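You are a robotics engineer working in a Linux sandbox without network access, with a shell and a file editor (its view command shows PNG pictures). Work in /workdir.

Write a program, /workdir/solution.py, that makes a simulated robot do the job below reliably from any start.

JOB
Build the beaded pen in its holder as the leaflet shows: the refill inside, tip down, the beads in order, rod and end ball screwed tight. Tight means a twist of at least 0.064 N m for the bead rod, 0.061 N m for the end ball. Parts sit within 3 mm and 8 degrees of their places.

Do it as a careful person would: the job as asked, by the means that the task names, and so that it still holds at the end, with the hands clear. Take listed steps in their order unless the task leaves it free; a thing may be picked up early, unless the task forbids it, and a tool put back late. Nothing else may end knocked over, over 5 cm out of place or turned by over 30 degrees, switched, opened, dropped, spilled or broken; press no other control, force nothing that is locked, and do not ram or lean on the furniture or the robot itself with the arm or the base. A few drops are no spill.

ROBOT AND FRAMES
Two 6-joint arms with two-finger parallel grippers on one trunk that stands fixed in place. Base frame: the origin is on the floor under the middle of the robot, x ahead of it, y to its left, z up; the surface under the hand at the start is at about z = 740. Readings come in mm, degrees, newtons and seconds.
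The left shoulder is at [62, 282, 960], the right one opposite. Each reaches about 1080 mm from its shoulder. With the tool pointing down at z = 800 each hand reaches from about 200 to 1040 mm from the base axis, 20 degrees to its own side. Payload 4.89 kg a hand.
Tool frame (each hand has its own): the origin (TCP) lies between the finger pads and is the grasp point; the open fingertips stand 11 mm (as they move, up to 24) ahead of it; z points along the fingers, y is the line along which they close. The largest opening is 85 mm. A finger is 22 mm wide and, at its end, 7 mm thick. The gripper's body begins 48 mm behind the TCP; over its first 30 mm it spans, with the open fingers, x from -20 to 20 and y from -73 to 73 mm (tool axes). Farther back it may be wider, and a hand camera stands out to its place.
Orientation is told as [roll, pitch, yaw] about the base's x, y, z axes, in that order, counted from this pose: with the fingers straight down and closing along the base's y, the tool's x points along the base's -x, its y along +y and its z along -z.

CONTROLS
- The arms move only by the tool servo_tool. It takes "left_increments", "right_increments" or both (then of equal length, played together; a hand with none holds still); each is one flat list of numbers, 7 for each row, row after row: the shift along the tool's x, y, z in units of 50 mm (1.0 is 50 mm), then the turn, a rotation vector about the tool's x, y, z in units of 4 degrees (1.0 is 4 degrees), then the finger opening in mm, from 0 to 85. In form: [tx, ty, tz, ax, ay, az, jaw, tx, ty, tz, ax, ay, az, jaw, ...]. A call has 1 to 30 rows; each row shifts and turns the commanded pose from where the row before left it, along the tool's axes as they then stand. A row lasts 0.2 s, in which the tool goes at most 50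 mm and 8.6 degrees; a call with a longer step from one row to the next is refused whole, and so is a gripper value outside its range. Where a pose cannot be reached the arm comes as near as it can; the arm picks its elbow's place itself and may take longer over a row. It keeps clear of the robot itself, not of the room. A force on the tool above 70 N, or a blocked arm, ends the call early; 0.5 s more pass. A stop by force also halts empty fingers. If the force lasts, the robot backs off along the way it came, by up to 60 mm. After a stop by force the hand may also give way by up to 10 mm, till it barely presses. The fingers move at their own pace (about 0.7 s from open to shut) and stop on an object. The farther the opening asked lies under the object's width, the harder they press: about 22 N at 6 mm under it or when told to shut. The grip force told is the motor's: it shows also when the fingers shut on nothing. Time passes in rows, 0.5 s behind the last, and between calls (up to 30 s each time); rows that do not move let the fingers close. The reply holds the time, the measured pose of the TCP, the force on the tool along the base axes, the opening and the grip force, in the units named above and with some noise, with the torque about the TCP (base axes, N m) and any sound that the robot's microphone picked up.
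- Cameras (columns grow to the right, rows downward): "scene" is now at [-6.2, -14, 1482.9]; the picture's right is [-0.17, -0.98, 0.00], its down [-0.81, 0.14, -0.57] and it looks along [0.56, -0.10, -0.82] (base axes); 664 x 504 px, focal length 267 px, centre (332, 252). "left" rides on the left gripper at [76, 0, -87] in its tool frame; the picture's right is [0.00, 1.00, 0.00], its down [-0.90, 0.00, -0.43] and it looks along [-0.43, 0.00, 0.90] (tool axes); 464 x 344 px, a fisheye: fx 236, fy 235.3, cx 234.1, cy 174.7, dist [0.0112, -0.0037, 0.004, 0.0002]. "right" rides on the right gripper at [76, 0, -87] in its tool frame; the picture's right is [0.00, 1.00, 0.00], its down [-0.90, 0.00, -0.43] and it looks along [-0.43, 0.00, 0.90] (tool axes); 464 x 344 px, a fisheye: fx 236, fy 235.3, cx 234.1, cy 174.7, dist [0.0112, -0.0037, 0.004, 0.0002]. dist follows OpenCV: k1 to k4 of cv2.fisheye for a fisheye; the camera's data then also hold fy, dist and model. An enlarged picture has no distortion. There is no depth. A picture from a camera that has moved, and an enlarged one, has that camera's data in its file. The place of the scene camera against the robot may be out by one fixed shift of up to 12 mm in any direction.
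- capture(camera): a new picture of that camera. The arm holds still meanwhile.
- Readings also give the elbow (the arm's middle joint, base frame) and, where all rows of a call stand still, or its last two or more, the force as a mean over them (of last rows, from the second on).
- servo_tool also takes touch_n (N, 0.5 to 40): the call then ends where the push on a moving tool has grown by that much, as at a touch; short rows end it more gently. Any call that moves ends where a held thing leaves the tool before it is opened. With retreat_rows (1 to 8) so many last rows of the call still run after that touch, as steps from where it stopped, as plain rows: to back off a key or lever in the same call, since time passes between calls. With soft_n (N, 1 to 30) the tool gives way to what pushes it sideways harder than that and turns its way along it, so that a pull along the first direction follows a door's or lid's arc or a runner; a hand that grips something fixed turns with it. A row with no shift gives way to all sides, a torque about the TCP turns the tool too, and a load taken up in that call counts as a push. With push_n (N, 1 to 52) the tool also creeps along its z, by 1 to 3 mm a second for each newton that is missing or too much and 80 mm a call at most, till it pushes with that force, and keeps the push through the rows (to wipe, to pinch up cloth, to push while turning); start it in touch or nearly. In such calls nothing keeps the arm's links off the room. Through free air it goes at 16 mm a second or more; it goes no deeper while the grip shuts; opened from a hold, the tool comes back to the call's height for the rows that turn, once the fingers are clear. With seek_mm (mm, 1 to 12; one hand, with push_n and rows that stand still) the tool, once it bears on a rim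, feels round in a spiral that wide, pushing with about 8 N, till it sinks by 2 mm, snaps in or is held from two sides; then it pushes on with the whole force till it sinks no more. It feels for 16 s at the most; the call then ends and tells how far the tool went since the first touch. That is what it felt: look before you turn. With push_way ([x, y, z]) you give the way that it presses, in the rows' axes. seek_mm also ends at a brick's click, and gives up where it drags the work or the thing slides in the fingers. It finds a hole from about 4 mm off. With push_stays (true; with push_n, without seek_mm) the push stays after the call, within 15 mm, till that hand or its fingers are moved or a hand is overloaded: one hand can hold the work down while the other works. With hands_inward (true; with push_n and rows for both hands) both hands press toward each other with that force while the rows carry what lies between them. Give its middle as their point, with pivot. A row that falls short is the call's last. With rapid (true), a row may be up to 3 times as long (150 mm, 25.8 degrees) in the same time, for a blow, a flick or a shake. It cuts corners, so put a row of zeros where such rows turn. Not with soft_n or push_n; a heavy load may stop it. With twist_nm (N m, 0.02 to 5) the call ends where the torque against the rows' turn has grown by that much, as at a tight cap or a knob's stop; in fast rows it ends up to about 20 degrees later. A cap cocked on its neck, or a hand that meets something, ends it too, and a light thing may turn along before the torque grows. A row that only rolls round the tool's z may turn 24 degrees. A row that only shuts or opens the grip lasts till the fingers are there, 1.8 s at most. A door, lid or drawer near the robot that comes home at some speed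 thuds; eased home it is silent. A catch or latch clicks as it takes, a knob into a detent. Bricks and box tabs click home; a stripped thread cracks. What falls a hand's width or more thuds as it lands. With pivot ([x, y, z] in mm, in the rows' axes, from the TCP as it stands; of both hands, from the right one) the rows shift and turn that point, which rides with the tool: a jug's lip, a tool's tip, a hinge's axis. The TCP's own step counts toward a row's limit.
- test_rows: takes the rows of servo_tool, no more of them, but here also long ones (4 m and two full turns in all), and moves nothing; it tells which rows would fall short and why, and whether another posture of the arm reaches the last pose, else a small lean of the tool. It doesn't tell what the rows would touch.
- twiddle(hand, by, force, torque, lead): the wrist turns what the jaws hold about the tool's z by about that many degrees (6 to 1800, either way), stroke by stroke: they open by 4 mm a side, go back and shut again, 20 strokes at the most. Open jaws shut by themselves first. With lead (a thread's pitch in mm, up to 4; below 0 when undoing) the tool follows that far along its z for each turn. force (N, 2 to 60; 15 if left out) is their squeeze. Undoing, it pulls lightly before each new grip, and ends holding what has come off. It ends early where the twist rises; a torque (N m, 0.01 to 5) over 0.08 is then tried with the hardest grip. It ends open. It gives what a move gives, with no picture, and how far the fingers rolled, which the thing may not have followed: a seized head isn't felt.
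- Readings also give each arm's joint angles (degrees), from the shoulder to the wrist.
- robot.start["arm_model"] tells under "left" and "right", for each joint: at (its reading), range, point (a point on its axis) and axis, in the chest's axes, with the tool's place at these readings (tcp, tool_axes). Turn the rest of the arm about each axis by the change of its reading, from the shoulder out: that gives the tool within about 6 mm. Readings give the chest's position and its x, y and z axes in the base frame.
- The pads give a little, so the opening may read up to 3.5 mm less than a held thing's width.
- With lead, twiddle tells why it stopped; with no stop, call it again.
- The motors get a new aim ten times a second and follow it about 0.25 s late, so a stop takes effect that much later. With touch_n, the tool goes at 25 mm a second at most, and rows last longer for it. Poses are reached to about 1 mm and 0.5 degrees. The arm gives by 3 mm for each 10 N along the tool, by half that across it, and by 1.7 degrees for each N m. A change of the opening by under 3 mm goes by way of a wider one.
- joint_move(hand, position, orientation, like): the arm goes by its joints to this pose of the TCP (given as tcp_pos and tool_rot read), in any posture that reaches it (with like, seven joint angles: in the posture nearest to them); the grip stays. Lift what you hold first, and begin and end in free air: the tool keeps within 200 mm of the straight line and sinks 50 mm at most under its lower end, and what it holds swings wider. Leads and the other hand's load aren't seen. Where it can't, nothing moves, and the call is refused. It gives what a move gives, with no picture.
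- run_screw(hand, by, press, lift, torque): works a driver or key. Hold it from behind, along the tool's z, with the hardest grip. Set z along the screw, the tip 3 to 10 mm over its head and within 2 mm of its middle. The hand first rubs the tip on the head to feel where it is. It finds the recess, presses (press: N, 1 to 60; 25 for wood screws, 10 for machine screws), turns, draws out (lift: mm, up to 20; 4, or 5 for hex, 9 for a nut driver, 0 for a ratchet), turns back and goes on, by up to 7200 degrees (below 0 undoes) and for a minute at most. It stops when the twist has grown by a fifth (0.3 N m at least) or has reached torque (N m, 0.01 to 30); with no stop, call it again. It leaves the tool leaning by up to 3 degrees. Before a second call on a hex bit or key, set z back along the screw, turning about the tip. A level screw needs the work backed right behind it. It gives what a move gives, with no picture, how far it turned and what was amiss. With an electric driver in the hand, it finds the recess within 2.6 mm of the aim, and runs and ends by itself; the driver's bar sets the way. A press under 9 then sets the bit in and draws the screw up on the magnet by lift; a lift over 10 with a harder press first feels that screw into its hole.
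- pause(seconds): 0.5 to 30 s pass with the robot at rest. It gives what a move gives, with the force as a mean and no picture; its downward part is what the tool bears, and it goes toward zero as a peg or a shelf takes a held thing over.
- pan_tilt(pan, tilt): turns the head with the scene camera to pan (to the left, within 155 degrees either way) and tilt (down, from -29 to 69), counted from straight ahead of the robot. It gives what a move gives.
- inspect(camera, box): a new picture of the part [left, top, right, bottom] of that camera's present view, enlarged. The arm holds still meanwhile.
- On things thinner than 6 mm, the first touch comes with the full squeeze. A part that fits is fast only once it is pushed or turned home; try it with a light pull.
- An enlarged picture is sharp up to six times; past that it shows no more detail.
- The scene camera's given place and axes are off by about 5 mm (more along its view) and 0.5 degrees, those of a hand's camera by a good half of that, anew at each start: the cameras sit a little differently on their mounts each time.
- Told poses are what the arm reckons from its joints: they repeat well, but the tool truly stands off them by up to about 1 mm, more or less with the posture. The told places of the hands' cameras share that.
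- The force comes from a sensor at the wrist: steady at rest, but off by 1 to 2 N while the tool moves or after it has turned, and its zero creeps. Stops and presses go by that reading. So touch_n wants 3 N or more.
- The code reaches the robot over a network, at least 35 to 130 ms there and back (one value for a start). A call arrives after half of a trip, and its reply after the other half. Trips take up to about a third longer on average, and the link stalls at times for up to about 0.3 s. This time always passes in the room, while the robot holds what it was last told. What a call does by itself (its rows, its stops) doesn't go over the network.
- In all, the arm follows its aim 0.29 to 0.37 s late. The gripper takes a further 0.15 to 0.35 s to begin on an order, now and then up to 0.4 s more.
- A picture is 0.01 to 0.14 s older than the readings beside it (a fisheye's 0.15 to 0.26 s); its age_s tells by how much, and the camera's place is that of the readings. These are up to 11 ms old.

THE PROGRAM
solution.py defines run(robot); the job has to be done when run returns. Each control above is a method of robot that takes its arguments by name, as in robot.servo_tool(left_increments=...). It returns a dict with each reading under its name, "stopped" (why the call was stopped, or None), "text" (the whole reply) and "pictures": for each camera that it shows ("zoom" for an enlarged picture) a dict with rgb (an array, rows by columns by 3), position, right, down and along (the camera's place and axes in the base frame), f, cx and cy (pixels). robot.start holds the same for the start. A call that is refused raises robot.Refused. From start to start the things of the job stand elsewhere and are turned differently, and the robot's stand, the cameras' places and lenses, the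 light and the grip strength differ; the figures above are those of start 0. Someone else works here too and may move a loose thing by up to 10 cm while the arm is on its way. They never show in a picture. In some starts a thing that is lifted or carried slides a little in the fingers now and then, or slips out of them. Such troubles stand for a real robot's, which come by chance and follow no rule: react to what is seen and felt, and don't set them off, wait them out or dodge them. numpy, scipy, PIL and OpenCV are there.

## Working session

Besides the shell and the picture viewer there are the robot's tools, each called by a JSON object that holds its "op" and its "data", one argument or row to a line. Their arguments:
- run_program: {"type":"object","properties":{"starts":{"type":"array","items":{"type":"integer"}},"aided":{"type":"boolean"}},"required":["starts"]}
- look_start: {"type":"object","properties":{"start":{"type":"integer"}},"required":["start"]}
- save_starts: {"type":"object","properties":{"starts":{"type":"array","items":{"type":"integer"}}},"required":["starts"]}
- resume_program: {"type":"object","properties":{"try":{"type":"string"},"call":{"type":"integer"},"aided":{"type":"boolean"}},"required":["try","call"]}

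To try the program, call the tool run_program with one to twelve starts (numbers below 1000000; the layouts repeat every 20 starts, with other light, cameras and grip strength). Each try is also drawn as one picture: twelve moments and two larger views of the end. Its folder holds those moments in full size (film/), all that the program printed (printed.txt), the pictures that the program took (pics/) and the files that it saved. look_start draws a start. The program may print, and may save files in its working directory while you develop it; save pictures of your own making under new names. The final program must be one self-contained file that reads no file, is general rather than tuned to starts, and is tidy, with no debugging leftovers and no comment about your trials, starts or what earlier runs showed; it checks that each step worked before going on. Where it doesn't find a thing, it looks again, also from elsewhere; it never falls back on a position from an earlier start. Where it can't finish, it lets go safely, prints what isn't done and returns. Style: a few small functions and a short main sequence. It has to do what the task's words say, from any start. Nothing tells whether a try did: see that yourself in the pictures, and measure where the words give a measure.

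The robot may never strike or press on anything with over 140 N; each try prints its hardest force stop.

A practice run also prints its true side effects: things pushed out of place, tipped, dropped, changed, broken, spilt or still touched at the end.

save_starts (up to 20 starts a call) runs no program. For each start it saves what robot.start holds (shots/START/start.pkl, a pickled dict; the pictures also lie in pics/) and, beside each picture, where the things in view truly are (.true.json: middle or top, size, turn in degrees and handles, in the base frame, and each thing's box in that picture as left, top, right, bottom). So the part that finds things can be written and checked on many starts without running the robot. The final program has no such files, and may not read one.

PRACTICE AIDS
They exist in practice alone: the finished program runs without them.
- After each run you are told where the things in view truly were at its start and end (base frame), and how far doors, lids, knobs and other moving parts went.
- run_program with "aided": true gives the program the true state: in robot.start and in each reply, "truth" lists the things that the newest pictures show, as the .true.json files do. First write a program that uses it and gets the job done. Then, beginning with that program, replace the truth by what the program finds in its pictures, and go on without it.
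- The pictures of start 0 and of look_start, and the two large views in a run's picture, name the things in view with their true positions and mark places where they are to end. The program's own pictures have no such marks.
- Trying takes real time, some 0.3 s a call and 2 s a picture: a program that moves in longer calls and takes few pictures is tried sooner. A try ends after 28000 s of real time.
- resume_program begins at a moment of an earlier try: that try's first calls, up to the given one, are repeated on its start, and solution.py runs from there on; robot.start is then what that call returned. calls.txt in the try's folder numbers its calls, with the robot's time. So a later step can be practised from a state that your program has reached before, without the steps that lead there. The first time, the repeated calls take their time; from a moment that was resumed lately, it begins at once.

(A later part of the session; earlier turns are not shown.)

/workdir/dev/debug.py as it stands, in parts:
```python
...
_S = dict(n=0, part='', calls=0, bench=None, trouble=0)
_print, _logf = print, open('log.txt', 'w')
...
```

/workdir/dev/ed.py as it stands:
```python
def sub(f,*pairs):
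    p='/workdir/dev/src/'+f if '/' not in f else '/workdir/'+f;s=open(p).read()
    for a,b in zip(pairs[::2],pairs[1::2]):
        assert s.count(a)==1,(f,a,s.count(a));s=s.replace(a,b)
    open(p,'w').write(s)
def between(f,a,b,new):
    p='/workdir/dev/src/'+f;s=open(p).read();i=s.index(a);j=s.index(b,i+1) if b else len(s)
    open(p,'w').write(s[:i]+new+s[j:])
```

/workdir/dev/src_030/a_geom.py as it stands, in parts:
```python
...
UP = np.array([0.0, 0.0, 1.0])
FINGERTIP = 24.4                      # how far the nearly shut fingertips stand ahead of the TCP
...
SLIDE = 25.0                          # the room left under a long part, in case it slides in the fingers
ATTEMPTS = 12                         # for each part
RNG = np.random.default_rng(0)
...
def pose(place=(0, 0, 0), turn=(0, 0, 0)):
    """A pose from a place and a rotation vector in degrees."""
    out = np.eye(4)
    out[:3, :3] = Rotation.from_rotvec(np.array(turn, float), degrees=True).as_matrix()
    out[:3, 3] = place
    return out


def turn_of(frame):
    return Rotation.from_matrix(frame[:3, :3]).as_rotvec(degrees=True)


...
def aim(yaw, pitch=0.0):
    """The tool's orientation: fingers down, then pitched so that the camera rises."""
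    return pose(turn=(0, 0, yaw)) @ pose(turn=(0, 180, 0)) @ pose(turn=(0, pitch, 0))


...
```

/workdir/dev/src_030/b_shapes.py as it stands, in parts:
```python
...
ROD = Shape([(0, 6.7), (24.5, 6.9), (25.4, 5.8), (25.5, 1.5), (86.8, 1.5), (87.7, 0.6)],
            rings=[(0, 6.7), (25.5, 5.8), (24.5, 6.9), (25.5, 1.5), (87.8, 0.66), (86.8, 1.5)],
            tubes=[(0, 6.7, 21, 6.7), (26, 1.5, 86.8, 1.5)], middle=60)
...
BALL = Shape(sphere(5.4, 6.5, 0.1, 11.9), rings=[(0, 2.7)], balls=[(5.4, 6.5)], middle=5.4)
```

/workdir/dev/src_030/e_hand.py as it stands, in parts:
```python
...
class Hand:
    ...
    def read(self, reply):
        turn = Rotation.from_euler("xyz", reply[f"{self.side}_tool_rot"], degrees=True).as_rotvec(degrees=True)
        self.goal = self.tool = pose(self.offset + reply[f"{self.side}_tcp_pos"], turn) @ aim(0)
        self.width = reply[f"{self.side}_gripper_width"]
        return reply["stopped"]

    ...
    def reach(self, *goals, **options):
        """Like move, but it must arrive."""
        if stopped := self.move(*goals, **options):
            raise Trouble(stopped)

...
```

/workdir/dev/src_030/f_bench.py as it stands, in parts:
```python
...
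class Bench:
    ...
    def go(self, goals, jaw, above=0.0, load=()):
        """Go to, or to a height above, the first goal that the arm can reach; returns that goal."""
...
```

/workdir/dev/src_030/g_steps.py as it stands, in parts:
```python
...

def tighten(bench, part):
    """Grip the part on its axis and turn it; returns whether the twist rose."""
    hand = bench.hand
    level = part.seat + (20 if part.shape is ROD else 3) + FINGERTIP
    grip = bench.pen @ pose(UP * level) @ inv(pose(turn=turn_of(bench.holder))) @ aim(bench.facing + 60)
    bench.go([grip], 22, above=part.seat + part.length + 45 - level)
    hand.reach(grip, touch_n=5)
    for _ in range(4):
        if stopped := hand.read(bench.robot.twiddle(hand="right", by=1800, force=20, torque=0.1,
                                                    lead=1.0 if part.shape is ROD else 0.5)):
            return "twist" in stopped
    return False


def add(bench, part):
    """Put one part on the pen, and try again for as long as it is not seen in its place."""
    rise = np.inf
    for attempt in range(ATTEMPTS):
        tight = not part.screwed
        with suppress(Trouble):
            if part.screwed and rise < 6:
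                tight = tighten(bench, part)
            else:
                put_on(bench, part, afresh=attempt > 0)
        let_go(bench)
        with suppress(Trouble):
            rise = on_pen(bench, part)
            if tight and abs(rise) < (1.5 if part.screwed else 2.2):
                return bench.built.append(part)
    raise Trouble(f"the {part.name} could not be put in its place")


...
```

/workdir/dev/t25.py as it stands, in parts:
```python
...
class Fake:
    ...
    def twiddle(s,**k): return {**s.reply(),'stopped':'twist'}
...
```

```bash
cd /workdir && cat > dev/tmp.py <<'EOF'
from dev.ed import *
between('g_steps.py', 'def tighten(bench, part):', 'def add(bench, part):', '''def twist(bench, part, by, torque):
    """Turn the part on its thread, at most until the twist has risen so far; returns why it stopped."""
    lead = 1.0 if part.shape is ROD else 0.5
    return bench.hand.read(bench.robot.twiddle(hand="right", by=by, force=20, torque=torque, lead=lead)) or ""


def tighten(bench, part):
    """Grip the part on its axis and turn it home; returns whether it then withstands the twist."""
    level = part.seat + (20 if part.shape is ROD else 3) + FINGERTIP
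    grip = bench.pen @ pose(UP * level) @ inv(pose(turn=turn_of(bench.holder))) @ aim(bench.facing + 60)
    bench.go([grip], 22, above=part.seat + part.length + 45 - level)
    bench.hand.reach(grip, touch_n=5)
    stops = (twist(bench, part, 1800, TWIST) for _ in range(4))
    if "twist" not in next(filter(None, stops), ""):
        return False
    for _ in range(2 if part.shape is BALL else 0):      # its seat gives, so it needs firmer turns
        twist(bench, part, 90, 2 * TWIST)
    return "twist" in twist(bench, part, 120, TWIST)


''')
sub('a_geom.py', 'ATTEMPTS = 12 ', 'TWIST = 0.1                           # N m at the wrist, well over what counts as tight\nATTEMPTS = 12 ')
EOF
cat dev/ed.py; python -m dev.tmp && sed -n '/^def twist/,/^def add/p' dev/src/g_steps.py && cat > dev/ang.py <<'EOF'

# ==== DEV: angles after each twiddle (aided)
_twist = twist
def twist(bench, part, by, torque):
    s = _twist(bench, part, by, torque); last = _S['last']
    t = {x['name']: x for x in bench.robot.capture(camera='right').get('truth', [])}
    a = [t[k]['yaw'] if k in t else np.nan for k in ('end ball', 'bead rod', 'pen barrel')]
    rel = (a[0] - a[1] if part.shape is BALL else a[1] - a[2]) % 360
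    _S.setdefault('tw', []).append(f"{part.name[-4:]}{by}/{torque}:{last.get('fingers rolled'):.0f}{'T' if 'twist' in s else '-' if not s else '[' + s[-45:] + ']'}{last.get('heard') or ''}>{rel:.0f}")
    return s
_run4 = run
def run(robot):
    _run4(robot); _print(' '.join(_S['tw']))
EOF
dev/build.sh && timeout 500 python -m dev.t25 2>&1 | tail -5; dev/build.sh dev/ang.py
```

```text
def sub(f,*pairs):
    p='/workdir/dev/src/'+f if '/' not in f else '/workdir/'+f;s=open(p).read()
    for a,b in zip(pairs[::2],pairs[1::2]):
        assert s.count(a)==1,(f,a,s.count(a));s=s.replace(a,b)
    open(p,'w').write(s)
def between(f,a,b,new):
    p='/workdir/dev/src/'+f;s=open(p).read();i=s.index(a);j=s.index(b,i+1) if b else len(s)
    open(p,'w').write(s[:i]+new+s[j:])
def twist(bench, part, by, torque):
    """Turn the part on its thread, at most until the twist has risen so far; returns why it stopped."""
    lead = 1.0 if part.shape is ROD else 0.5
    return bench.hand.read(bench.robot.twiddle(hand="right", by=by, force=20, torque=torque, lead=lead)) or ""


def tighten(bench, part):
    """Grip the part on its axis and turn it home; returns whether it then withstands the twist."""
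    level = part.seat + (20 if part.shape is ROD else 3) + FINGERTIP
    grip = bench.pen @ pose(UP * level) @ inv(pose(turn=turn_of(bench.holder))) @ aim(bench.facing + 60)
    bench.go([grip], 22, above=part.seat + part.length + 45 - level)
    bench.hand.reach(grip, touch_n=5)
    stops = (twist(bench, part, 1800, TWIST) for _ in range(4))
    if "twist" not in next(filter(None, stops), ""):
        return False
    for _ in range(2 if part.shape is BALL else 0):      # its seat gives, so it needs firmer turns
        twist(bench, part, 90, 2 * TWIST)
    return "twist" in twist(bench, part, 120, TWIST)


def add(bench, part):
1297 solution.py
      down yaw 60 pitch -24 at [490.24  69.17 803.83] held [ 0.   0.  21.5] [-0. -0. -1.] axis 24 t1
end ball lying yaw -29 pitch 60 at [ 535.12 -120.    788.31] held [-7.   0.  21.5] [-0.5   0.   -0.87] inserted at yaw 40 pitch -30 a
      down yaw 60 pitch 24 at [490.43  79.59 803.83] held [-7.  -0.  21.5] [-0.5   0.   -0.87] axis 54 t1
end ball down yaw -19 pitch 0 at [ 520.  -120.   791.5] held [-0. -0. 20.] [-0. -0.  1.]
      down yaw 60 pitch -24 at [490.25  69.33 803.83] held [-0. -0. 20.] [-0. -0.  1.] axis 156 t1
1310 solution.py
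```

{"op": "run_program", "data": {
  "starts": [201,203,206,212,214,216,218,219],
  "aided": true
}}

```text
start 201: the program ran to its end; ended at 662 s after 323 calls; force stops 0; side effects: none; picture: runs/038_start201/film.png
truly, at the start (base frame, mm): pen barrel middle [451.0, 155.0, 785.0], turned -55.0 degrees; ink refill middle [478.0, 119.0, 785.0], turned -55.0 degrees; pink bead middle [568.0, -159.0, 747.0], turned 4.0 degrees; gold spacer middle [634.0, -169.0, 757.0], turned -60.0 degrees; dotted bead middle [480.0, -114.0, 748.0], turned -173.0 degrees; gold spacer middle [724.0, -225.0, 757.0], turned -60.0 degrees; yellow bead middle [519.0, 16.0, 747.0], turned -29.0 degrees; bead rod middle [503.0, 80.0, 790.0], turned -55.0 degrees; end ball middle [657.0, -209.0, 760.0], turned -60.0 degrees; beaded pen leaflet middle [742.0, 138.0, 873.0], turned -53.0 degrees; purple bead middle [681.0, -250.0, 761.0], turned -60.0 degrees; pen parts rack middle [477.0, 118.0, 758.0], turned -55.0 degrees; green bead middle [677.0, -144.0, 761.0], turned -60.0 degrees; bead board middle [700.0, -184.0, 749.0], turned -60.0 degrees; green tape middle [823.0, -372.0, 749.0], turned -155.0 degrees; eraser middle [876.0, -319.0, 748.0], turned -37.0 degrees
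truly, at the end (base frame, mm): pen barrel middle [600.0, 6.0, 787.0], turned -48.0 degrees; ink refill middle [600.0, 6.0, 800.0], turned -58.0 degrees; pink bead middle [600.0, 6.0, 853.0], turned 7.0 degrees; gold spacer middle [600.0, 7.0, 863.0], turned -69.0 degrees; dotted bead middle [600.0, 7.0, 874.0], turned -175.0 degrees; gold spacer middle [600.0, 7.0, 885.0], turned -68.0 degrees; yellow bead middle [600.0, 7.0, 895.0], turned -38.0 degrees; bead rod middle [600.0, 7.0, 864.0], turned -14.0 degrees; end ball middle [600.0, 7.0, 908.0], turned -88.0 degrees; beaded pen leaflet middle [742.0, 138.0, 873.0], turned -53.0 degrees; green bead middle [677.0, -144.0, 761.0], turned -60.0 degrees; bead board middle [700.0, -184.0, 749.0], turned -60.0 degrees; purple bead middle [681.0, -250.0, 761.0], turned -60.0 degrees; pen parts rack middle [477.0, 118.0, 758.0], turned -55.0 degrees
truly, parts that move: club box left front ear turns from 90 (shut) to 0 (open) degrees: -0 at the start, -0 to -0 on the way, -0 at the end; club box left side turns from 90 (shut) to 0 (open) degrees: 0 at the start, 0 to 0 on the way, 0 at the end
END built 9 troubles 0 calls 323 time 661.5 real 949 cpu 38
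 rod1800/0.1:947T>34  rod120/0.1:6T>33 ball1800/0.1:1120->162 ball1800/0.1:207T>308 ball90/0.2:90->292 ball90/0.2:90->287 ball120/0.1:9T>286

start 203: the program ran to its end; ended at 692 s after 341 calls; force stops 0; side effects: none; picture: runs/038_start203/film.png
truly, at the start (base frame, mm): pen barrel middle [413.0, 25.0, 785.0], turned -41.0 degrees; ink refill middle [449.0, -4.0, 785.0], turned -41.0 degrees; pink bead middle [800.0, -131.0, 747.0], turned -124.0 degrees; gold spacer middle [610.0, -29.0, 757.0], turned -62.0 degrees; dotted bead middle [832.0, -100.0, 748.0], turned 105.0 degrees; gold spacer middle [698.0, -89.0, 757.0], turned -62.0 degrees; yellow bead middle [561.0, 123.0, 747.0], turned -140.0 degrees; bead rod middle [483.0, -35.0, 790.0], turned -41.0 degrees; end ball middle [632.0, -70.0, 760.0], turned -62.0 degrees; beaded pen leaflet middle [748.0, 241.0, 873.0], turned -32.0 degrees; green tape middle [823.0, -301.0, 749.0], turned -155.0 degrees; club box left front ear middle [881.0, -372.0, 741.0], turned to -0.0 degrees (shut 90.0, open 0.0); eraser middle [876.0, -248.0, 748.0], turned -37.0 degrees; purple bead middle [653.0, -112.0, 761.0], turned -62.0 degrees; green bead middle [654.0, -6.0, 761.0], turned -62.0 degrees; club box left side middle [939.0, -314.0, 741.0], turned to 0.0 degrees (shut 90.0, open 0.0)
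truly, at the end (base frame, mm): pen barrel middle [600.0, 77.0, 787.0], turned -50.0 degrees; ink refill middle [601.0, 77.0, 800.0], turned -55.0 degrees; pink bead middle [600.0, 77.0, 853.0], turned -132.0 degrees; gold spacer middle [601.0, 77.0, 863.0], turned -72.0 degrees; dotted bead middle [600.0, 77.0, 874.0], turned 98.0 degrees; gold spacer middle [601.0, 77.0, 885.0], turned -57.0 degrees; yellow bead middle [601.0, 77.0, 895.0], turned -54.0 degrees; bead rod middle [600.0, 77.0, 864.0], turned -2.0 degrees; end ball middle [600.0, 77.0, 908.0], turned -120.0 degrees; green bead middle [654.0, -6.0, 761.0], turned -62.0 degrees; beaded pen leaflet middle [748.0, 241.0, 873.0], turned -32.0 degrees; bead board middle [676.0, -47.0, 749.0], turned -62.0 degrees; purple bead middle [653.0, -112.0, 761.0], turned -62.0 degrees; pen parts rack middle [448.0, -4.0, 758.0], turned -41.0 degrees
truly, parts that move: club box left front ear turns from 90 (shut) to 0 (open) degrees: -0 at the start, -0 to -0 on the way, -0 at the end; club box left side turns from 90 (shut) to 0 (open) degrees: 0 at the start, 0 to 0 on the way, 0 at the end; club box inner wall turns from 90 (shut) to 0 (open) degrees: -0 at the start, -0 to -0 on the way, -0 at the end; club box left back ear turns from 90 (shut) to 0 (open) degrees: 0 at the start, 0 to 0 on the way, 0 at the end; club box left lid wing turns from 90 (shut) to 0 (open) degrees: 0 at the start, 0 to 0 on the way, 0 at the end
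END built 9 troubles 0 calls 341 time 691.8 real 1098 cpu 42
 rod1800/0.1:910T>48  rod120/0.1:6T>48 ball1800/0.1:1140->128 ball1800/0.1:194T>279 ball90/0.2:69T>247 ball90/0.2:90->243 ball120/0.1:1T>242

start 206: the program ran to its end; ended at 698 s after 335 calls; force stops 0; side effects: none; picture: runs/038_start206/film.png
truly, at the start (base frame, mm): pen barrel middle [377.0, 268.0, 785.0], turned -96.0 degrees; ink refill middle [373.0, 223.0, 785.0], turned -96.0 degrees; pink bead middle [534.0, -229.0, 747.0], turned 68.0 degrees; gold spacer middle [301.0, 92.0, 757.0], turned -88.0 degrees; dotted bead middle [521.0, 134.0, 748.0], turned -156.0 degrees; gold spacer middle [355.0, 0.0, 757.0], turned -88.0 degrees; yellow bead middle [462.0, -220.0, 747.0], turned 31.0 degrees; bead rod middle [367.0, 177.0, 790.0], turned -96.0 degrees; end ball middle [303.0, 45.0, 760.0], turned -88.0 degrees; notepad middle [519.0, -345.0, 748.0], turned -94.0 degrees; eraser middle [444.0, -345.0, 748.0], turned -82.0 degrees; beaded pen leaflet middle [725.0, 84.0, 873.0], turned -95.0 degrees; green tape middle [369.0, -345.0, 749.0], turned 160.0 degrees; purple bead middle [305.0, -2.0, 761.0], turned -88.0 degrees; blue ribbon spool middle [809.0, -235.0, 754.0], turned 90.0 degrees; bead board middle [353.0, 47.0, 749.0], turned -88.0 degrees
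truly, at the end (base frame, mm): pen barrel middle [479.0, 80.0, 787.0], turned -95.0 degrees; ink refill middle [479.0, 80.0, 800.0], turned -88.0 degrees; pink bead middle [479.0, 80.0, 853.0], turned 22.0 degrees; gold spacer middle [479.0, 80.0, 885.0], turned -85.0 degrees; dotted bead middle [479.0, 80.0, 874.0], turned -175.0 degrees; gold spacer middle [479.0, 80.0, 863.0], turned -83.0 degrees; yellow bead middle [479.0, 80.0, 895.0], turned 24.0 degrees; bead rod middle [479.0, 80.0, 864.0], turned -66.0 degrees; end ball middle [479.0, 80.0, 908.0], turned -139.0 degrees; green bead middle [351.0, 94.0, 761.0], turned -88.0 degrees; bead board middle [353.0, 47.0, 749.0], turned -88.0 degrees; purple bead middle [305.0, -2.0, 761.0], turned -88.0 degrees; beaded pen leaflet middle [725.0, 84.0, 873.0], turned -95.0 degrees; pen parts rack middle [372.0, 224.0, 758.0], turned -96.0 degrees
truly, parts that move: club box left side turns from 90 (shut) to 0 (open) degrees: 0 at the start, 0 to 0 on the way, 0 at the end; club box left back ear turns from 90 (shut) to 0 (open) degrees: 0 at the start, 0 to 0 on the way, 0 at the end; club box left front ear turns from 90 (shut) to 0 (open) degrees: -0 at the start, -0 to -0 on the way, -0 at the end; club box left lid wing turns from 90 (shut) to 0 (open) degrees: 0 at the start, 0 to 0 on the way, 0 at the end
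END built 9 troubles 0 calls 335 time 698.3 real 1132 cpu 67
 rod1800/0.1:951T>29  rod120/0.1:1T>29 ball1800/0.1:1070->230 ball1800/0.1:234T>332 ball90/0.2:90->293 ball90/0.2:90->288 ball120/0.1:6T>287

start 212: the program ran to its end; ended at 709 s after 351 calls; force stops 0; side effects: none; picture: runs/038_start212/film.png
truly, at the start (base frame, mm): pen barrel middle [451.0, 25.0, 785.0], turned -36.0 degrees; ink refill middle [489.0, -1.0, 785.0], turned -36.0 degrees; pink bead middle [422.0, -21.0, 747.0], turned -83.0 degrees; gold spacer middle [544.0, -243.0, 757.0], turned -36.0 degrees; dotted bead middle [653.0, -38.0, 748.0], turned 140.0 degrees; yellow bead middle [479.0, -181.0, 747.0], turned 73.0 degrees; bead rod middle [526.0, -29.0, 790.0], turned -36.0 degrees; end ball middle [582.0, -270.0, 760.0], turned -36.0 degrees; purple bead middle [620.0, -298.0, 761.0], turned -36.0 degrees; green bead middle [574.0, -202.0, 761.0], turned -36.0 degrees; bead board middle [612.0, -230.0, 749.0], turned -36.0 degrees; beaded pen leaflet middle [729.0, 123.0, 873.0], turned -54.0 degrees; pen parts rack middle [488.0, -1.0, 758.0], turned -36.0 degrees; green tape middle [823.0, -443.0, 749.0], turned -155.0 degrees
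truly, at the end (base frame, mm): pen barrel middle [600.0, -64.0, 787.0], turned -50.0 degrees; ink refill middle [600.0, -64.0, 800.0], turned -62.0 degrees; pink bead middle [600.0, -65.0, 853.0], turned -83.0 degrees; gold spacer middle [600.0, -65.0, 863.0], turned -42.0 degrees; dotted bead middle [600.0, -65.0, 874.0], turned 106.0 degrees; gold spacer middle [600.0, -65.0, 885.0], turned -50.0 degrees; yellow bead middle [600.0, -65.0, 895.0], turned 68.0 degrees; bead rod middle [600.0, -64.0, 864.0], turned -4.0 degrees; end ball middle [600.0, -64.0, 908.0], turned -103.0 degrees; beaded pen leaflet middle [729.0, 123.0, 873.0], turned -54.0 degrees; pen parts rack middle [488.0, -1.0, 758.0], turned -35.0 degrees; green bead middle [574.0, -202.0, 761.0], turned -36.0 degrees; bead board middle [612.0, -230.0, 749.0], turned -36.0 degrees; purple bead middle [620.0, -298.0, 761.0], turned -36.0 degrees
truly, parts that move: club box left front ear turns from 90 (shut) to 0 (open) degrees: -0 at the start, -0 to -0 on the way, -0 at the end
END built 9 troubles 1 calls 351 time 708.5 real 1070 cpu 44
 rod1800/0.1:900T>46  rod120/0.1:1T>46 ball1800/0.1:1130->161 ball1800/0.1:207T>305 ball90/0.2:90->269 ball90/0.2:90->261 ball120/0.1:1T>261

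start 214: the program crashed; ended at 1139 s after 688 calls; force stops 0; side effects: none; picture: runs/038_start214/film.png
truly, at the start (base frame, mm): pen barrel middle [409.0, 15.0, 785.0], turned -73.0 degrees; ink refill middle [423.0, -28.0, 785.0], turned -73.0 degrees; pink bead middle [742.0, -277.0, 747.0], turned 97.0 degrees; gold spacer middle [554.0, -187.0, 757.0], turned -35.0 degrees; dotted bead middle [624.0, 19.0, 748.0], turned 40.0 degrees; yellow bead middle [803.0, -234.0, 747.0], turned 18.0 degrees; bead rod middle [435.0, -73.0, 790.0], turned -73.0 degrees; end ball middle [592.0, -214.0, 760.0], turned -35.0 degrees; beaded pen leaflet middle [708.0, 153.0, 873.0], turned -40.0 degrees; pen parts rack middle [422.0, -28.0, 758.0], turned -73.0 degrees; purple bead middle [631.0, -241.0, 761.0], turned -35.0 degrees; green tape middle [788.0, -407.0, 749.0], turned -155.0 degrees; green bead middle [583.0, -146.0, 761.0], turned -35.0 degrees; bead board middle [621.0, -173.0, 749.0], turned -35.0 degrees
truly, at the end (base frame, mm): pen barrel middle [565.0, -29.0, 788.0], turned -105.0 degrees; ink refill middle [565.0, -30.0, 800.0], turned -82.0 degrees; pink bead middle [742.0, -277.0, 747.0], turned 97.0 degrees; gold spacer middle [554.0, -187.0, 757.0], turned -35.0 degrees; dotted bead middle [624.0, 19.0, 748.0], turned 40.0 degrees; gold spacer middle [660.0, -201.0, 757.0], turned -35.0 degrees; yellow bead middle [803.0, -234.0, 747.0], turned 18.0 degrees; bead rod middle [436.0, 126.0, 745.0], turned 142.0 degrees; end ball middle [592.0, -214.0, 760.0], turned -35.0 degrees; beaded pen leaflet middle [708.0, 153.0, 873.0], turned -40.0 degrees; pen parts rack middle [422.0, -28.0, 758.0], turned -73.0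 degrees; green bead middle [583.0, -146.0, 761.0], turned -35.0 degrees; bead board middle [621.0, -173.0, 749.0], turned -35.0 degrees; purple bead middle [631.0, -241.0, 761.0], turned -35.0 degrees
truly, parts that move: club box left side turns from 90 (shut) to 0 (open) degrees: 0 at the start, 0 to 0 on the way, 0 at the end; club box left front ear turns from 90 (shut) to 0 (open) degrees: -0 at the start, -0 to -0 on the way, -0 at the end; club box left back ear turns from 90 (shut) to 0 (open) degrees: 0 at the start, 0 to 0 on the way, 0 at the end; club box left lid wing turns from 90 (shut) to 0 (open) degrees: 0 at the start, 0 to 0 on the way, 0 at the end
Not done: bead rod, pink bead, first spacer, dotted bead, second spacer, yellow bead, end ball - the bead rod could not be put in its place
END built 2 troubles 6 calls 688 time 1138.9 real 1653 cpu 279
Traceback (most recent call last):
  File "solution.py", line 1310, in run
    _run4(robot); _print(' '.join(_S['tw']))
                                  ~~^^^^^^
KeyError: 'tw'

start 216: the program ran to its end; ended at 657 s after 324 calls; force stops 0; side effects: none; picture: runs/038_start216/film.png
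truly, at the start (base frame, mm): pen barrel middle [473.0, 131.0, 785.0], turned -81.0 degrees; ink refill middle [481.0, 86.0, 785.0], turned -81.0 degrees; pink bead middle [671.0, -161.0, 747.0], turned -128.0 degrees; gold spacer middle [672.0, -55.0, 757.0], turned -58.0 degrees; dotted bead middle [590.0, -54.0, 748.0], turned 101.0 degrees; yellow bead middle [546.0, -11.0, 747.0], turned 88.0 degrees; bead rod middle [487.0, 40.0, 790.0], turned -81.0 degrees; end ball middle [697.0, -95.0, 760.0], turned -58.0 degrees; purple bead middle [722.0, -135.0, 761.0], turned -58.0 degrees; pen parts rack middle [480.0, 87.0, 758.0], turned -81.0 degrees; bead board middle [740.0, -68.0, 749.0], turned -58.0 degrees; green bead middle [714.0, -29.0, 761.0], turned -58.0 degrees; green tape middle [894.0, -301.0, 749.0], turned -155.0 degrees; beaded pen leaflet middle [845.0, 195.0, 873.0], turned -32.0 degrees; eraser middle [947.0, -248.0, 748.0], turned -37.0 degrees; club box left front ear middle [952.0, -372.0, 741.0], turned to -0.0 degrees (shut 90.0, open 0.0)
truly, at the end (base frame, mm): pen barrel middle [671.0, 77.0, 787.0], turned -110.0 degrees; pink bead middle [671.0, 77.0, 853.0], turned -141.0 degrees; gold spacer middle [671.0, 77.0, 863.0], turned -57.0 degrees; dotted bead middle [671.0, 77.0, 874.0], turned 96.0 degrees; gold spacer middle [671.0, 77.0, 885.0], turned -68.0 degrees; yellow bead middle [671.0, 77.0, 895.0], turned 57.0 degrees; bead rod middle [671.0, 77.0, 864.0], turned -47.0 degrees; end ball middle [671.0, 77.0, 908.0], turned -80.0 degrees; pen parts rack middle [480.0, 87.0, 758.0], turned -81.0 degrees; beaded pen leaflet middle [845.0, 195.0, 873.0], turned -32.0 degrees; green bead middle [715.0, -29.0, 761.0],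 turned -58.0 degrees; bead board middle [740.0, -69.0, 749.0], turned -58.0 degrees; purple bead middle [723.0, -135.0, 761.0], turned -58.0 degrees
truly, parts that move: club box left front ear turns from 90 (shut) to 0 (open) degrees: -0 at the start, -0 to -0 on the way, -0 at the end; club box left side turns from 90 (shut) to 0 (open) degrees: 0 at the start, 0 to 0 on the way, 0 at the end; club box left back ear turns from 90 (shut) to 0 (open) degrees: 0 at the start, 0 to 0 on the way, 0 at the end
END built 9 troubles 0 calls 324 time 657.3 real 984 cpu 38
 rod1800/0.1:916T>66  rod120/0.1:6T>65 ball1800/0.1:1140->175 ball1800/0.1:194T>336 ball90/0.2:90->331 ball90/0.2:90->328 ball120/0.1:5T>327

start 218: the program ran to its end; ended at 825 s after 374 calls; force stops 0; side effects: none; picture: runs/038_start218/film.png
truly, at the start (base frame, mm): pen barrel middle [461.0, 113.0, 785.0], turned -59.0 degrees; ink refill middle [486.0, 75.0, 785.0], turned -59.0 degrees; pink bead middle [670.0, -18.0, 747.0], turned 9.0 degrees; gold spacer middle [619.0, -179.0, 757.0], turned -62.0 degrees; dotted bead middle [482.0, -132.0, 748.0], turned 78.0 degrees; gold spacer middle [707.0, -238.0, 757.0], turned -62.0 degrees; yellow bead middle [496.0, -58.0, 747.0], turned 23.0 degrees; bead rod middle [509.0, 35.0, 790.0], turned -59.0 degrees; end ball middle [641.0, -220.0, 760.0], turned -62.0 degrees; purple bead middle [663.0, -262.0, 761.0], turned -62.0 degrees; green tape middle [788.0, -407.0, 749.0], turned -155.0 degrees; bead board middle [685.0, -197.0, 749.0], turned -62.0 degrees; beaded pen leaflet middle [724.0, 204.0, 873.0], turned -34.0 degrees; green bead middle [663.0, -155.0, 761.0], turned -62.0 degrees; eraser middle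 [841.0, -354.0, 748.0], turned -37.0 degrees; pen parts rack middle [485.0, 75.0, 758.0], turned -59.0 degrees
truly, at the end (base frame, mm): pen barrel middle [565.0, -29.0, 787.0], turned -50.0 degrees; ink refill middle [565.0, -29.0, 800.0], turned -48.0 degrees; pink bead middle [565.0, -29.0, 853.0], turned 8.0 degrees; gold spacer middle [565.0, -29.0, 863.0], turned -56.0 degrees; dotted bead middle [565.0, -29.0, 874.0], turned 74.0 degrees; gold spacer middle [565.0, -29.0, 885.0], turned -67.0 degrees; yellow bead middle [565.0, -29.0, 895.0], turned 19.0 degrees; bead rod middle [565.0, -29.0, 864.0], turned -21.0 degrees; end ball middle [565.0, -29.0, 908.0], turned -130.0 degrees; pen parts rack middle [485.0, 75.0, 758.0], turned -59.0 degrees; beaded pen leaflet middle [724.0, 204.0, 873.0], turned -34.0 degrees; green bead middle [663.0, -155.0, 761.0], turned -62.0 degrees; bead board middle [685.0, -197.0, 749.0], turned -62.0 degrees; purple bead middle [663.0, -262.0, 761.0], turned -62.0 degrees
truly, parts that move: club box left front ear turns from 90 (shut) to 0 (open) degrees: -0 at the start, -0 to -0 on the way, -0 at the end; club box left side turns from 90 (shut) to 0 (open) degrees: 0 at the start, 0 to 0 on the way, 0 at the end
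END built 9 troubles 0 calls 374 time 824.5 real 1249 cpu 46
 rod1800/0.1:912T>29  rod120/0.1:1T>29 ball1800/0.1:1140->144 ball1800/0.1:195T>298 ball90/0.2:90->267 ball90/0.2:0[the jaws are shut, and hold nothing]>266 ball120/0.1:0[the jaws are shut, and hold nothing]>266 ball1800/0.1:1T>266 ball90/0.2:46[the grip shut on nothing]>264 ball90/0.2:0[the jaws are shut, and hold nothing]>264 ball120/0.1:0[the jaws are shut, and hold nothing]>264 ball1800/0.1:1T>263 ball90/0.2:0[the grip shut on nothing]>264 ball90/0.2:0[the jaws are shut, and hold nothing]>264 ball120/0.1:0[the jaws are shut, and hold nothing]>264 ball1800/0.1:1T>263 ball90/0.2:90->258 ball90/0.2:76T>252 ball120/0.1:19T>251

start 219: the program ran to its end; ended at 670 s after 321 calls; force stops 0; side effects: none; picture: runs/038_start219/film.png
truly, at the start (base frame, mm): pen barrel middle [475.0, 124.0, 785.0], turned -76.0 degrees; ink refill middle [487.0, 80.0, 785.0], turned -76.0 degrees; gold spacer middle [668.0, -115.0, 757.0], turned -45.0 degrees; dotted bead middle [804.0, -47.0, 748.0], turned 120.0 degrees; gold spacer middle [770.0, -146.0, 757.0], turned -45.0 degrees; yellow bead middle [552.0, -60.0, 747.0], turned 27.0 degrees; bead rod middle [498.0, 35.0, 790.0], turned -76.0 degrees; end ball middle [702.0, -148.0, 760.0], turned -45.0 degrees; beaded pen leaflet middle [808.0, 284.0, 873.0], turned -62.0 degrees; pen parts rack middle [486.0, 81.0, 758.0], turned -76.0 degrees; green bead middle [703.0, -80.0, 761.0], turned -45.0 degrees; purple bead middle [735.0, -181.0, 761.0], turned -45.0 degrees; green tape middle [858.0, -337.0, 749.0], turned -155.0 degrees; bead board middle [737.0, -113.0, 749.0], turned -45.0 degrees
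truly, at the end (base frame, mm): pen barrel middle [636.0, 42.0, 787.0], turned -50.0 degrees; ink refill middle [636.0, 42.0, 800.0], turned -78.0 degrees; pink bead middle [635.0, 41.0, 853.0], turned 35.0 degrees; gold spacer middle [635.0, 42.0, 863.0], turned -54.0 degrees; dotted bead middle [636.0, 42.0, 874.0], turned 109.0 degrees; gold spacer middle [635.0, 41.0, 885.0], turned -56.0 degrees; yellow bead middle [636.0, 42.0, 895.0], turned 12.0 degrees; bead rod middle [636.0, 42.0, 864.0], turned -40.0 degrees; end ball middle [636.0, 42.0, 908.0], turned -60.0 degrees; pen parts rack middle [486.0, 80.0, 758.0], turned -76.0 degrees; beaded pen leaflet middle [808.0, 284.0, 873.0], turned -62.0 degrees; green bead middle [703.0, -80.0, 761.0], turned -45.0 degrees; bead board middle [737.0, -113.0, 749.0], turned -45.0 degrees; purple bead middle [735.0, -181.0, 761.0], turned -45.0 degrees
truly, parts that move: club box left back ear turns from 90 (shut) to 0 (open) degrees: 0 at the start, 0 to 0 on the way, 0 at the end; club box left side turns from 90 (shut) to 0 (open) degrees: 0 at the start, 0 to 0 on the way, 0 at the end; club box left front ear turns from 90 (shut) to 0 (open) degrees: -0 at the start, -0 to -0 on the way, -0 at the end
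END built 9 troubles 0 calls 321 time 669.5 real 1064 cpu 40
 rod1800/0.1:944T>15  rod120/0.1:21T>13 ball1800/0.1:1110->212 ball1800/0.1:206T>348 ball90/0.2:90->344 ball90/0.2:90->340 ball120/0.1:13T>340
```

```bash
cd /workdir && for s in 203 216 218 219; do echo == $s; sed -n '/tighten end ball/,$p' runs/038_start$s/log.txt | cut -c1-230; done
```

```text
== 203
[319] tighten end ball
    ! 323 None ['fingers rolled: 1140.0', 'strokes: 7'] [599.98  76.3  927.1 ] F [-2.3, -5.7, 4.3] w 19.2
    ! 325 the twist at the wrist rose to the torque asked for ['fingers rolled: 194.0', 'strokes: 4'] [599.88  76.6  926.8 ] F [-1.2, -1.7, 1.1] w 19.2
    ! 327 the twist at the wrist rose to the torque asked for ['fingers rolled: 69.0', 'strokes: 2'] [600.88  77.2  926.9 ] F [-1.2, -3.8, 2.9] w 19.2
    ! 329 None ['fingers rolled: 90.0', 'strokes: 2'] [599.98  77.5  926.7 ] F [-2.3, -5.1, 4.0] w 19.2
    ! 331 the twist at the wrist rose to the torque asked for ['fingers rolled: 1.0', 'strokes: 2'] [599.68  77.5  927.  ] F [-1.6, -4.5, 3.7] w 19.2
    tight True
[334] on_pen end ball
    fit103 on_pen m=0.95 at [599.58  77.13 906.33] tilt 0.5 d [-1.53  0.21 -1.4 ] [-0.1  0.   0. ]
    tint end ball True 0.06 [-0.1  0.2] [-0.1   0.19]
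    RISE end ball -0.4 lean 0.1 
END built 9 troubles 0 calls 341 time 691.8 real 1098 cpu 42
== 216
[302] tighten end ball
    ! 306 None ['fingers rolled: 1140.0', 'strokes: 7'] [671.52  77.72 927.93] F [-6.2, 1.7, -4.9] w 19.7
    ! 308 the twist at the wrist rose to the torque asked for ['fingers rolled: 194.0', 'strokes: 4'] [671.02  77.62 927.83] F [-1.7, 0.2, -1.6] w 19.7
    ! 310 None ['fingers rolled: 90.0', 'strokes: 2'] [670.92  78.32 927.63] F [-4.9, 0.8, -4.4] w 19.7
    ! 312 None ['fingers rolled: 90.0', 'strokes: 2'] [670.92  77.92 927.33] F [-5.3, 1.2, -4.4] w 19.7
    ! 314 the twist at the wrist rose to the torque asked for ['fingers rolled: 5.0', 'strokes: 2'] [670.82  77.82 927.33] F [-6.1, 1.2, -5.4] w 19.7
    tight True
[317] on_pen end ball
    fit99 on_pen m=0.95 at [670.73  77.66 906.45] tilt 0.2 d [-0.18 -0.24 -1.31] [ 0.1  0.  -0. ]
    tint end ball True 0.02 [-0.11  0.24] [-0.1   0.24]
    RISE end ball -0.31 lean 0.2 
END built 9 troubles 0 calls 324 time 657.3 real 984 cpu 38
== 218
[295] tighten end ball
    ! 299 None ['fingers rolled: 1140.0', 'strokes: 7'] [565.39 -29.37 927.93] F [-6.0, -4.5, -2.0] w 19.2
    ! 301 the twist at the wrist rose to the torque asked for ['fingers rolled: 195.0', 'strokes: 4'] [565.29 -28.27 928.13] F [-2.3, -1.6, -1.0] w 19.2
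    ! 303 None ['fingers rolled: 90.0', 'strokes: 2'] [565.29 -28.87 936.53] F [-4.3, -3.0, -1.5] w 20.0
    ! 305 the jaws are shut, and hold nothing ['fingers rolled: 0.0', 'strokes: 0'] [565.29 -28.87 936.53] F [-4.5, -2.9, -0.8] w 0.0
    ! 307 the jaws are shut, and hold nothing ['fingers rolled: 0.0', 'strokes: 0'] [565.29 -28.87 936.53] F [-4.1, -2.6, -1.2] w 0.0
    tight False
[310] on_pen end ball
    fit116 on_pen m=0.83 at [567.57 -25.88 906.51] tilt 0.1 d [ 2.11  2.34 -1.24] [ 0. -0.  0.]
    tint end ball True 0.01 [-0.13  0.3 ] [-0.12  0.25]
    RISE end ball -0.24 lean 1.4 
[316] tighten end ball
    ! 320 the twist at the wrist rose to the torque asked for ['fingers rolled: 1.0', 'strokes: 2'] [567.64 -24.96 928.57] F [-0.2, -0.2, 0.1] w 19.6
    ! 322 the grip shut on nothing ['fingers rolled: 46.0', 'strokes: 1'] [567.34 -23.96 936.67] F [-0.8, -0.6, 0.1] w 0.0
    ! 324 the jaws are shut, and hold nothing ['fingers rolled: 0.0', 'strokes: 0'] [567.34 -23.96 936.67] F [-0.5, -0.6, 0.1] w 0.0
    ! 326 the jaws are shut, and hold nothing ['fingers rolled: 0.0', 'strokes: 0'] [567.34 -23.96 936.67] F [-0.7, -0.4, 0.6] w 0.0
    tight False
[329] on_pen end ball
    fit117 on_pen m=0.92 at [563.05 -29.87 906.79] tilt 1.4 d [-4.54 -4.01 -0.92] [-0.1 -0.1 -0. ]
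    tint end ball True 0.01 [-0.13  0.29] [-0.11  0.27]
    RISE end ball 0.04 lean 1.1 
[335] tighten end ball
    ! 339 the twist at the wrist rose to the torque asked for ['fingers rolled: 1.0', 'strokes: 2'] [562.64 -28.89 930.23] F [-0.3, -0.1, -0.4] w 18.9
    ! 341 the grip shut on nothing ['fingers rolled: 0.0', 'strokes: 0'] [563.24 -28.39 936.63] F [-0.6, 0.2, 0.7] w 0.0
    ! 343 the jaws are shut, and hold nothing ['fingers rolled: 0.0', 'strokes: 0'] [563.34 -28.29 936.63] F [0.0, 0.1, 0.5] w 0.0
    ! 345 the jaws are shut, and hold nothing ['fingers rolled: 0.0', 'strokes: 0'] [563.34 -28.29 936.63] F [-0.5, 0.1, 0.4] w 0.0
    tight False
[348] on_pen end ball
    fit118 on_pen m=0.66 at [567.52 -28.36 906.61] tilt 1.1 d [ 4.48  1.52 -1.12] [ 0.  0. -0.]
    tint end ball True 0.01 [-0.13  0.28] [-0.11  0.28]
    RISE end ball -0.15 lean 1.0 
[354] tighten end ball
    ! 358 the twist at the wrist rose to the torque asked for ['fingers rolled: 1.0', 'strokes: 2'] [567.46 -28.49 928.2 ] F [-0.1, -0.4, 0.0] w 19.6
    ! 360 None ['fingers rolled: 90.0', 'strokes: 3'] [566.06 -27.49 928.3 ] F [-2.4, -2.1, -0.5] w 19.6
    ! 362 the twist at the wrist rose to the torque asked for ['fingers rolled: 76.0', 'strokes: 2'] [564.66 -27.89 927.5 ] F [-3.9, -3.4, -1.1] w 19.2
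    ! 364 the twist at the wrist rose to the torque asked for ['fingers rolled: 19.0', 'strokes: 2'] [564.56 -27.39 927.2 ] F [-5.0, -3.6, -1.6] w 20.0
    tight True
[367] on_pen end ball
    fit119 on_pen m=0.83 at [565.53 -28.37 906.55] tilt 1.0 d [-2.01 -0.01 -1.18] [-0.  0.  0.]
    tint end ball True 0.02 [-0.13  0.29] [-0.12  0.29]
    RISE end ball -0.2 lean 0.2 
END built 9 troubles 0 calls 374 time 824.5 real 1249 cpu 46
== 219
[299] tighten end ball
    ! 303 None ['fingers rolled: 1110.0', 'strokes: 7'] [634.48  41.88 925.94] F [-5.3, -18.1, -11.7] w 19.7
    ! 305 the twist at the wrist rose to the torque asked for ['fingers rolled: 206.0', 'strokes: 4'] [634.58  42.38 925.94] F [-2.6, -8.8, -5.4] w 19.7
    ! 307 None ['fingers rolled: 90.0', 'strokes: 2'] [634.78  42.38 925.44] F [-5.2, -16.9, -10.6] w 19.7
    ! 309 None ['fingers rolled: 90.0', 'strokes: 2'] [634.58  42.28 924.64] F [-5.2, -18.7, -11.2] w 19.1
    ! 311 the twist at the wrist rose to the torque asked for ['fingers rolled: 13.0', 'strokes: 2'] [634.78  42.08 924.64] F [-3.1, -10.4, -6.3] w 19.7
    tight True
[314] on_pen end ball
    fit109 on_pen m=0.80 at [634.45  42.4  905.33] tilt 0.2 d [ 0.43  0.15 -1.55] [-0. -0.  0.]
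    tint end ball True 0.04 [-0.09  0.22] [-0.09  0.25]
    RISE end ball -0.55 lean 0.0 
END built 9 troubles 0 calls 321 time 669.5 real 1064 cpu 40
```

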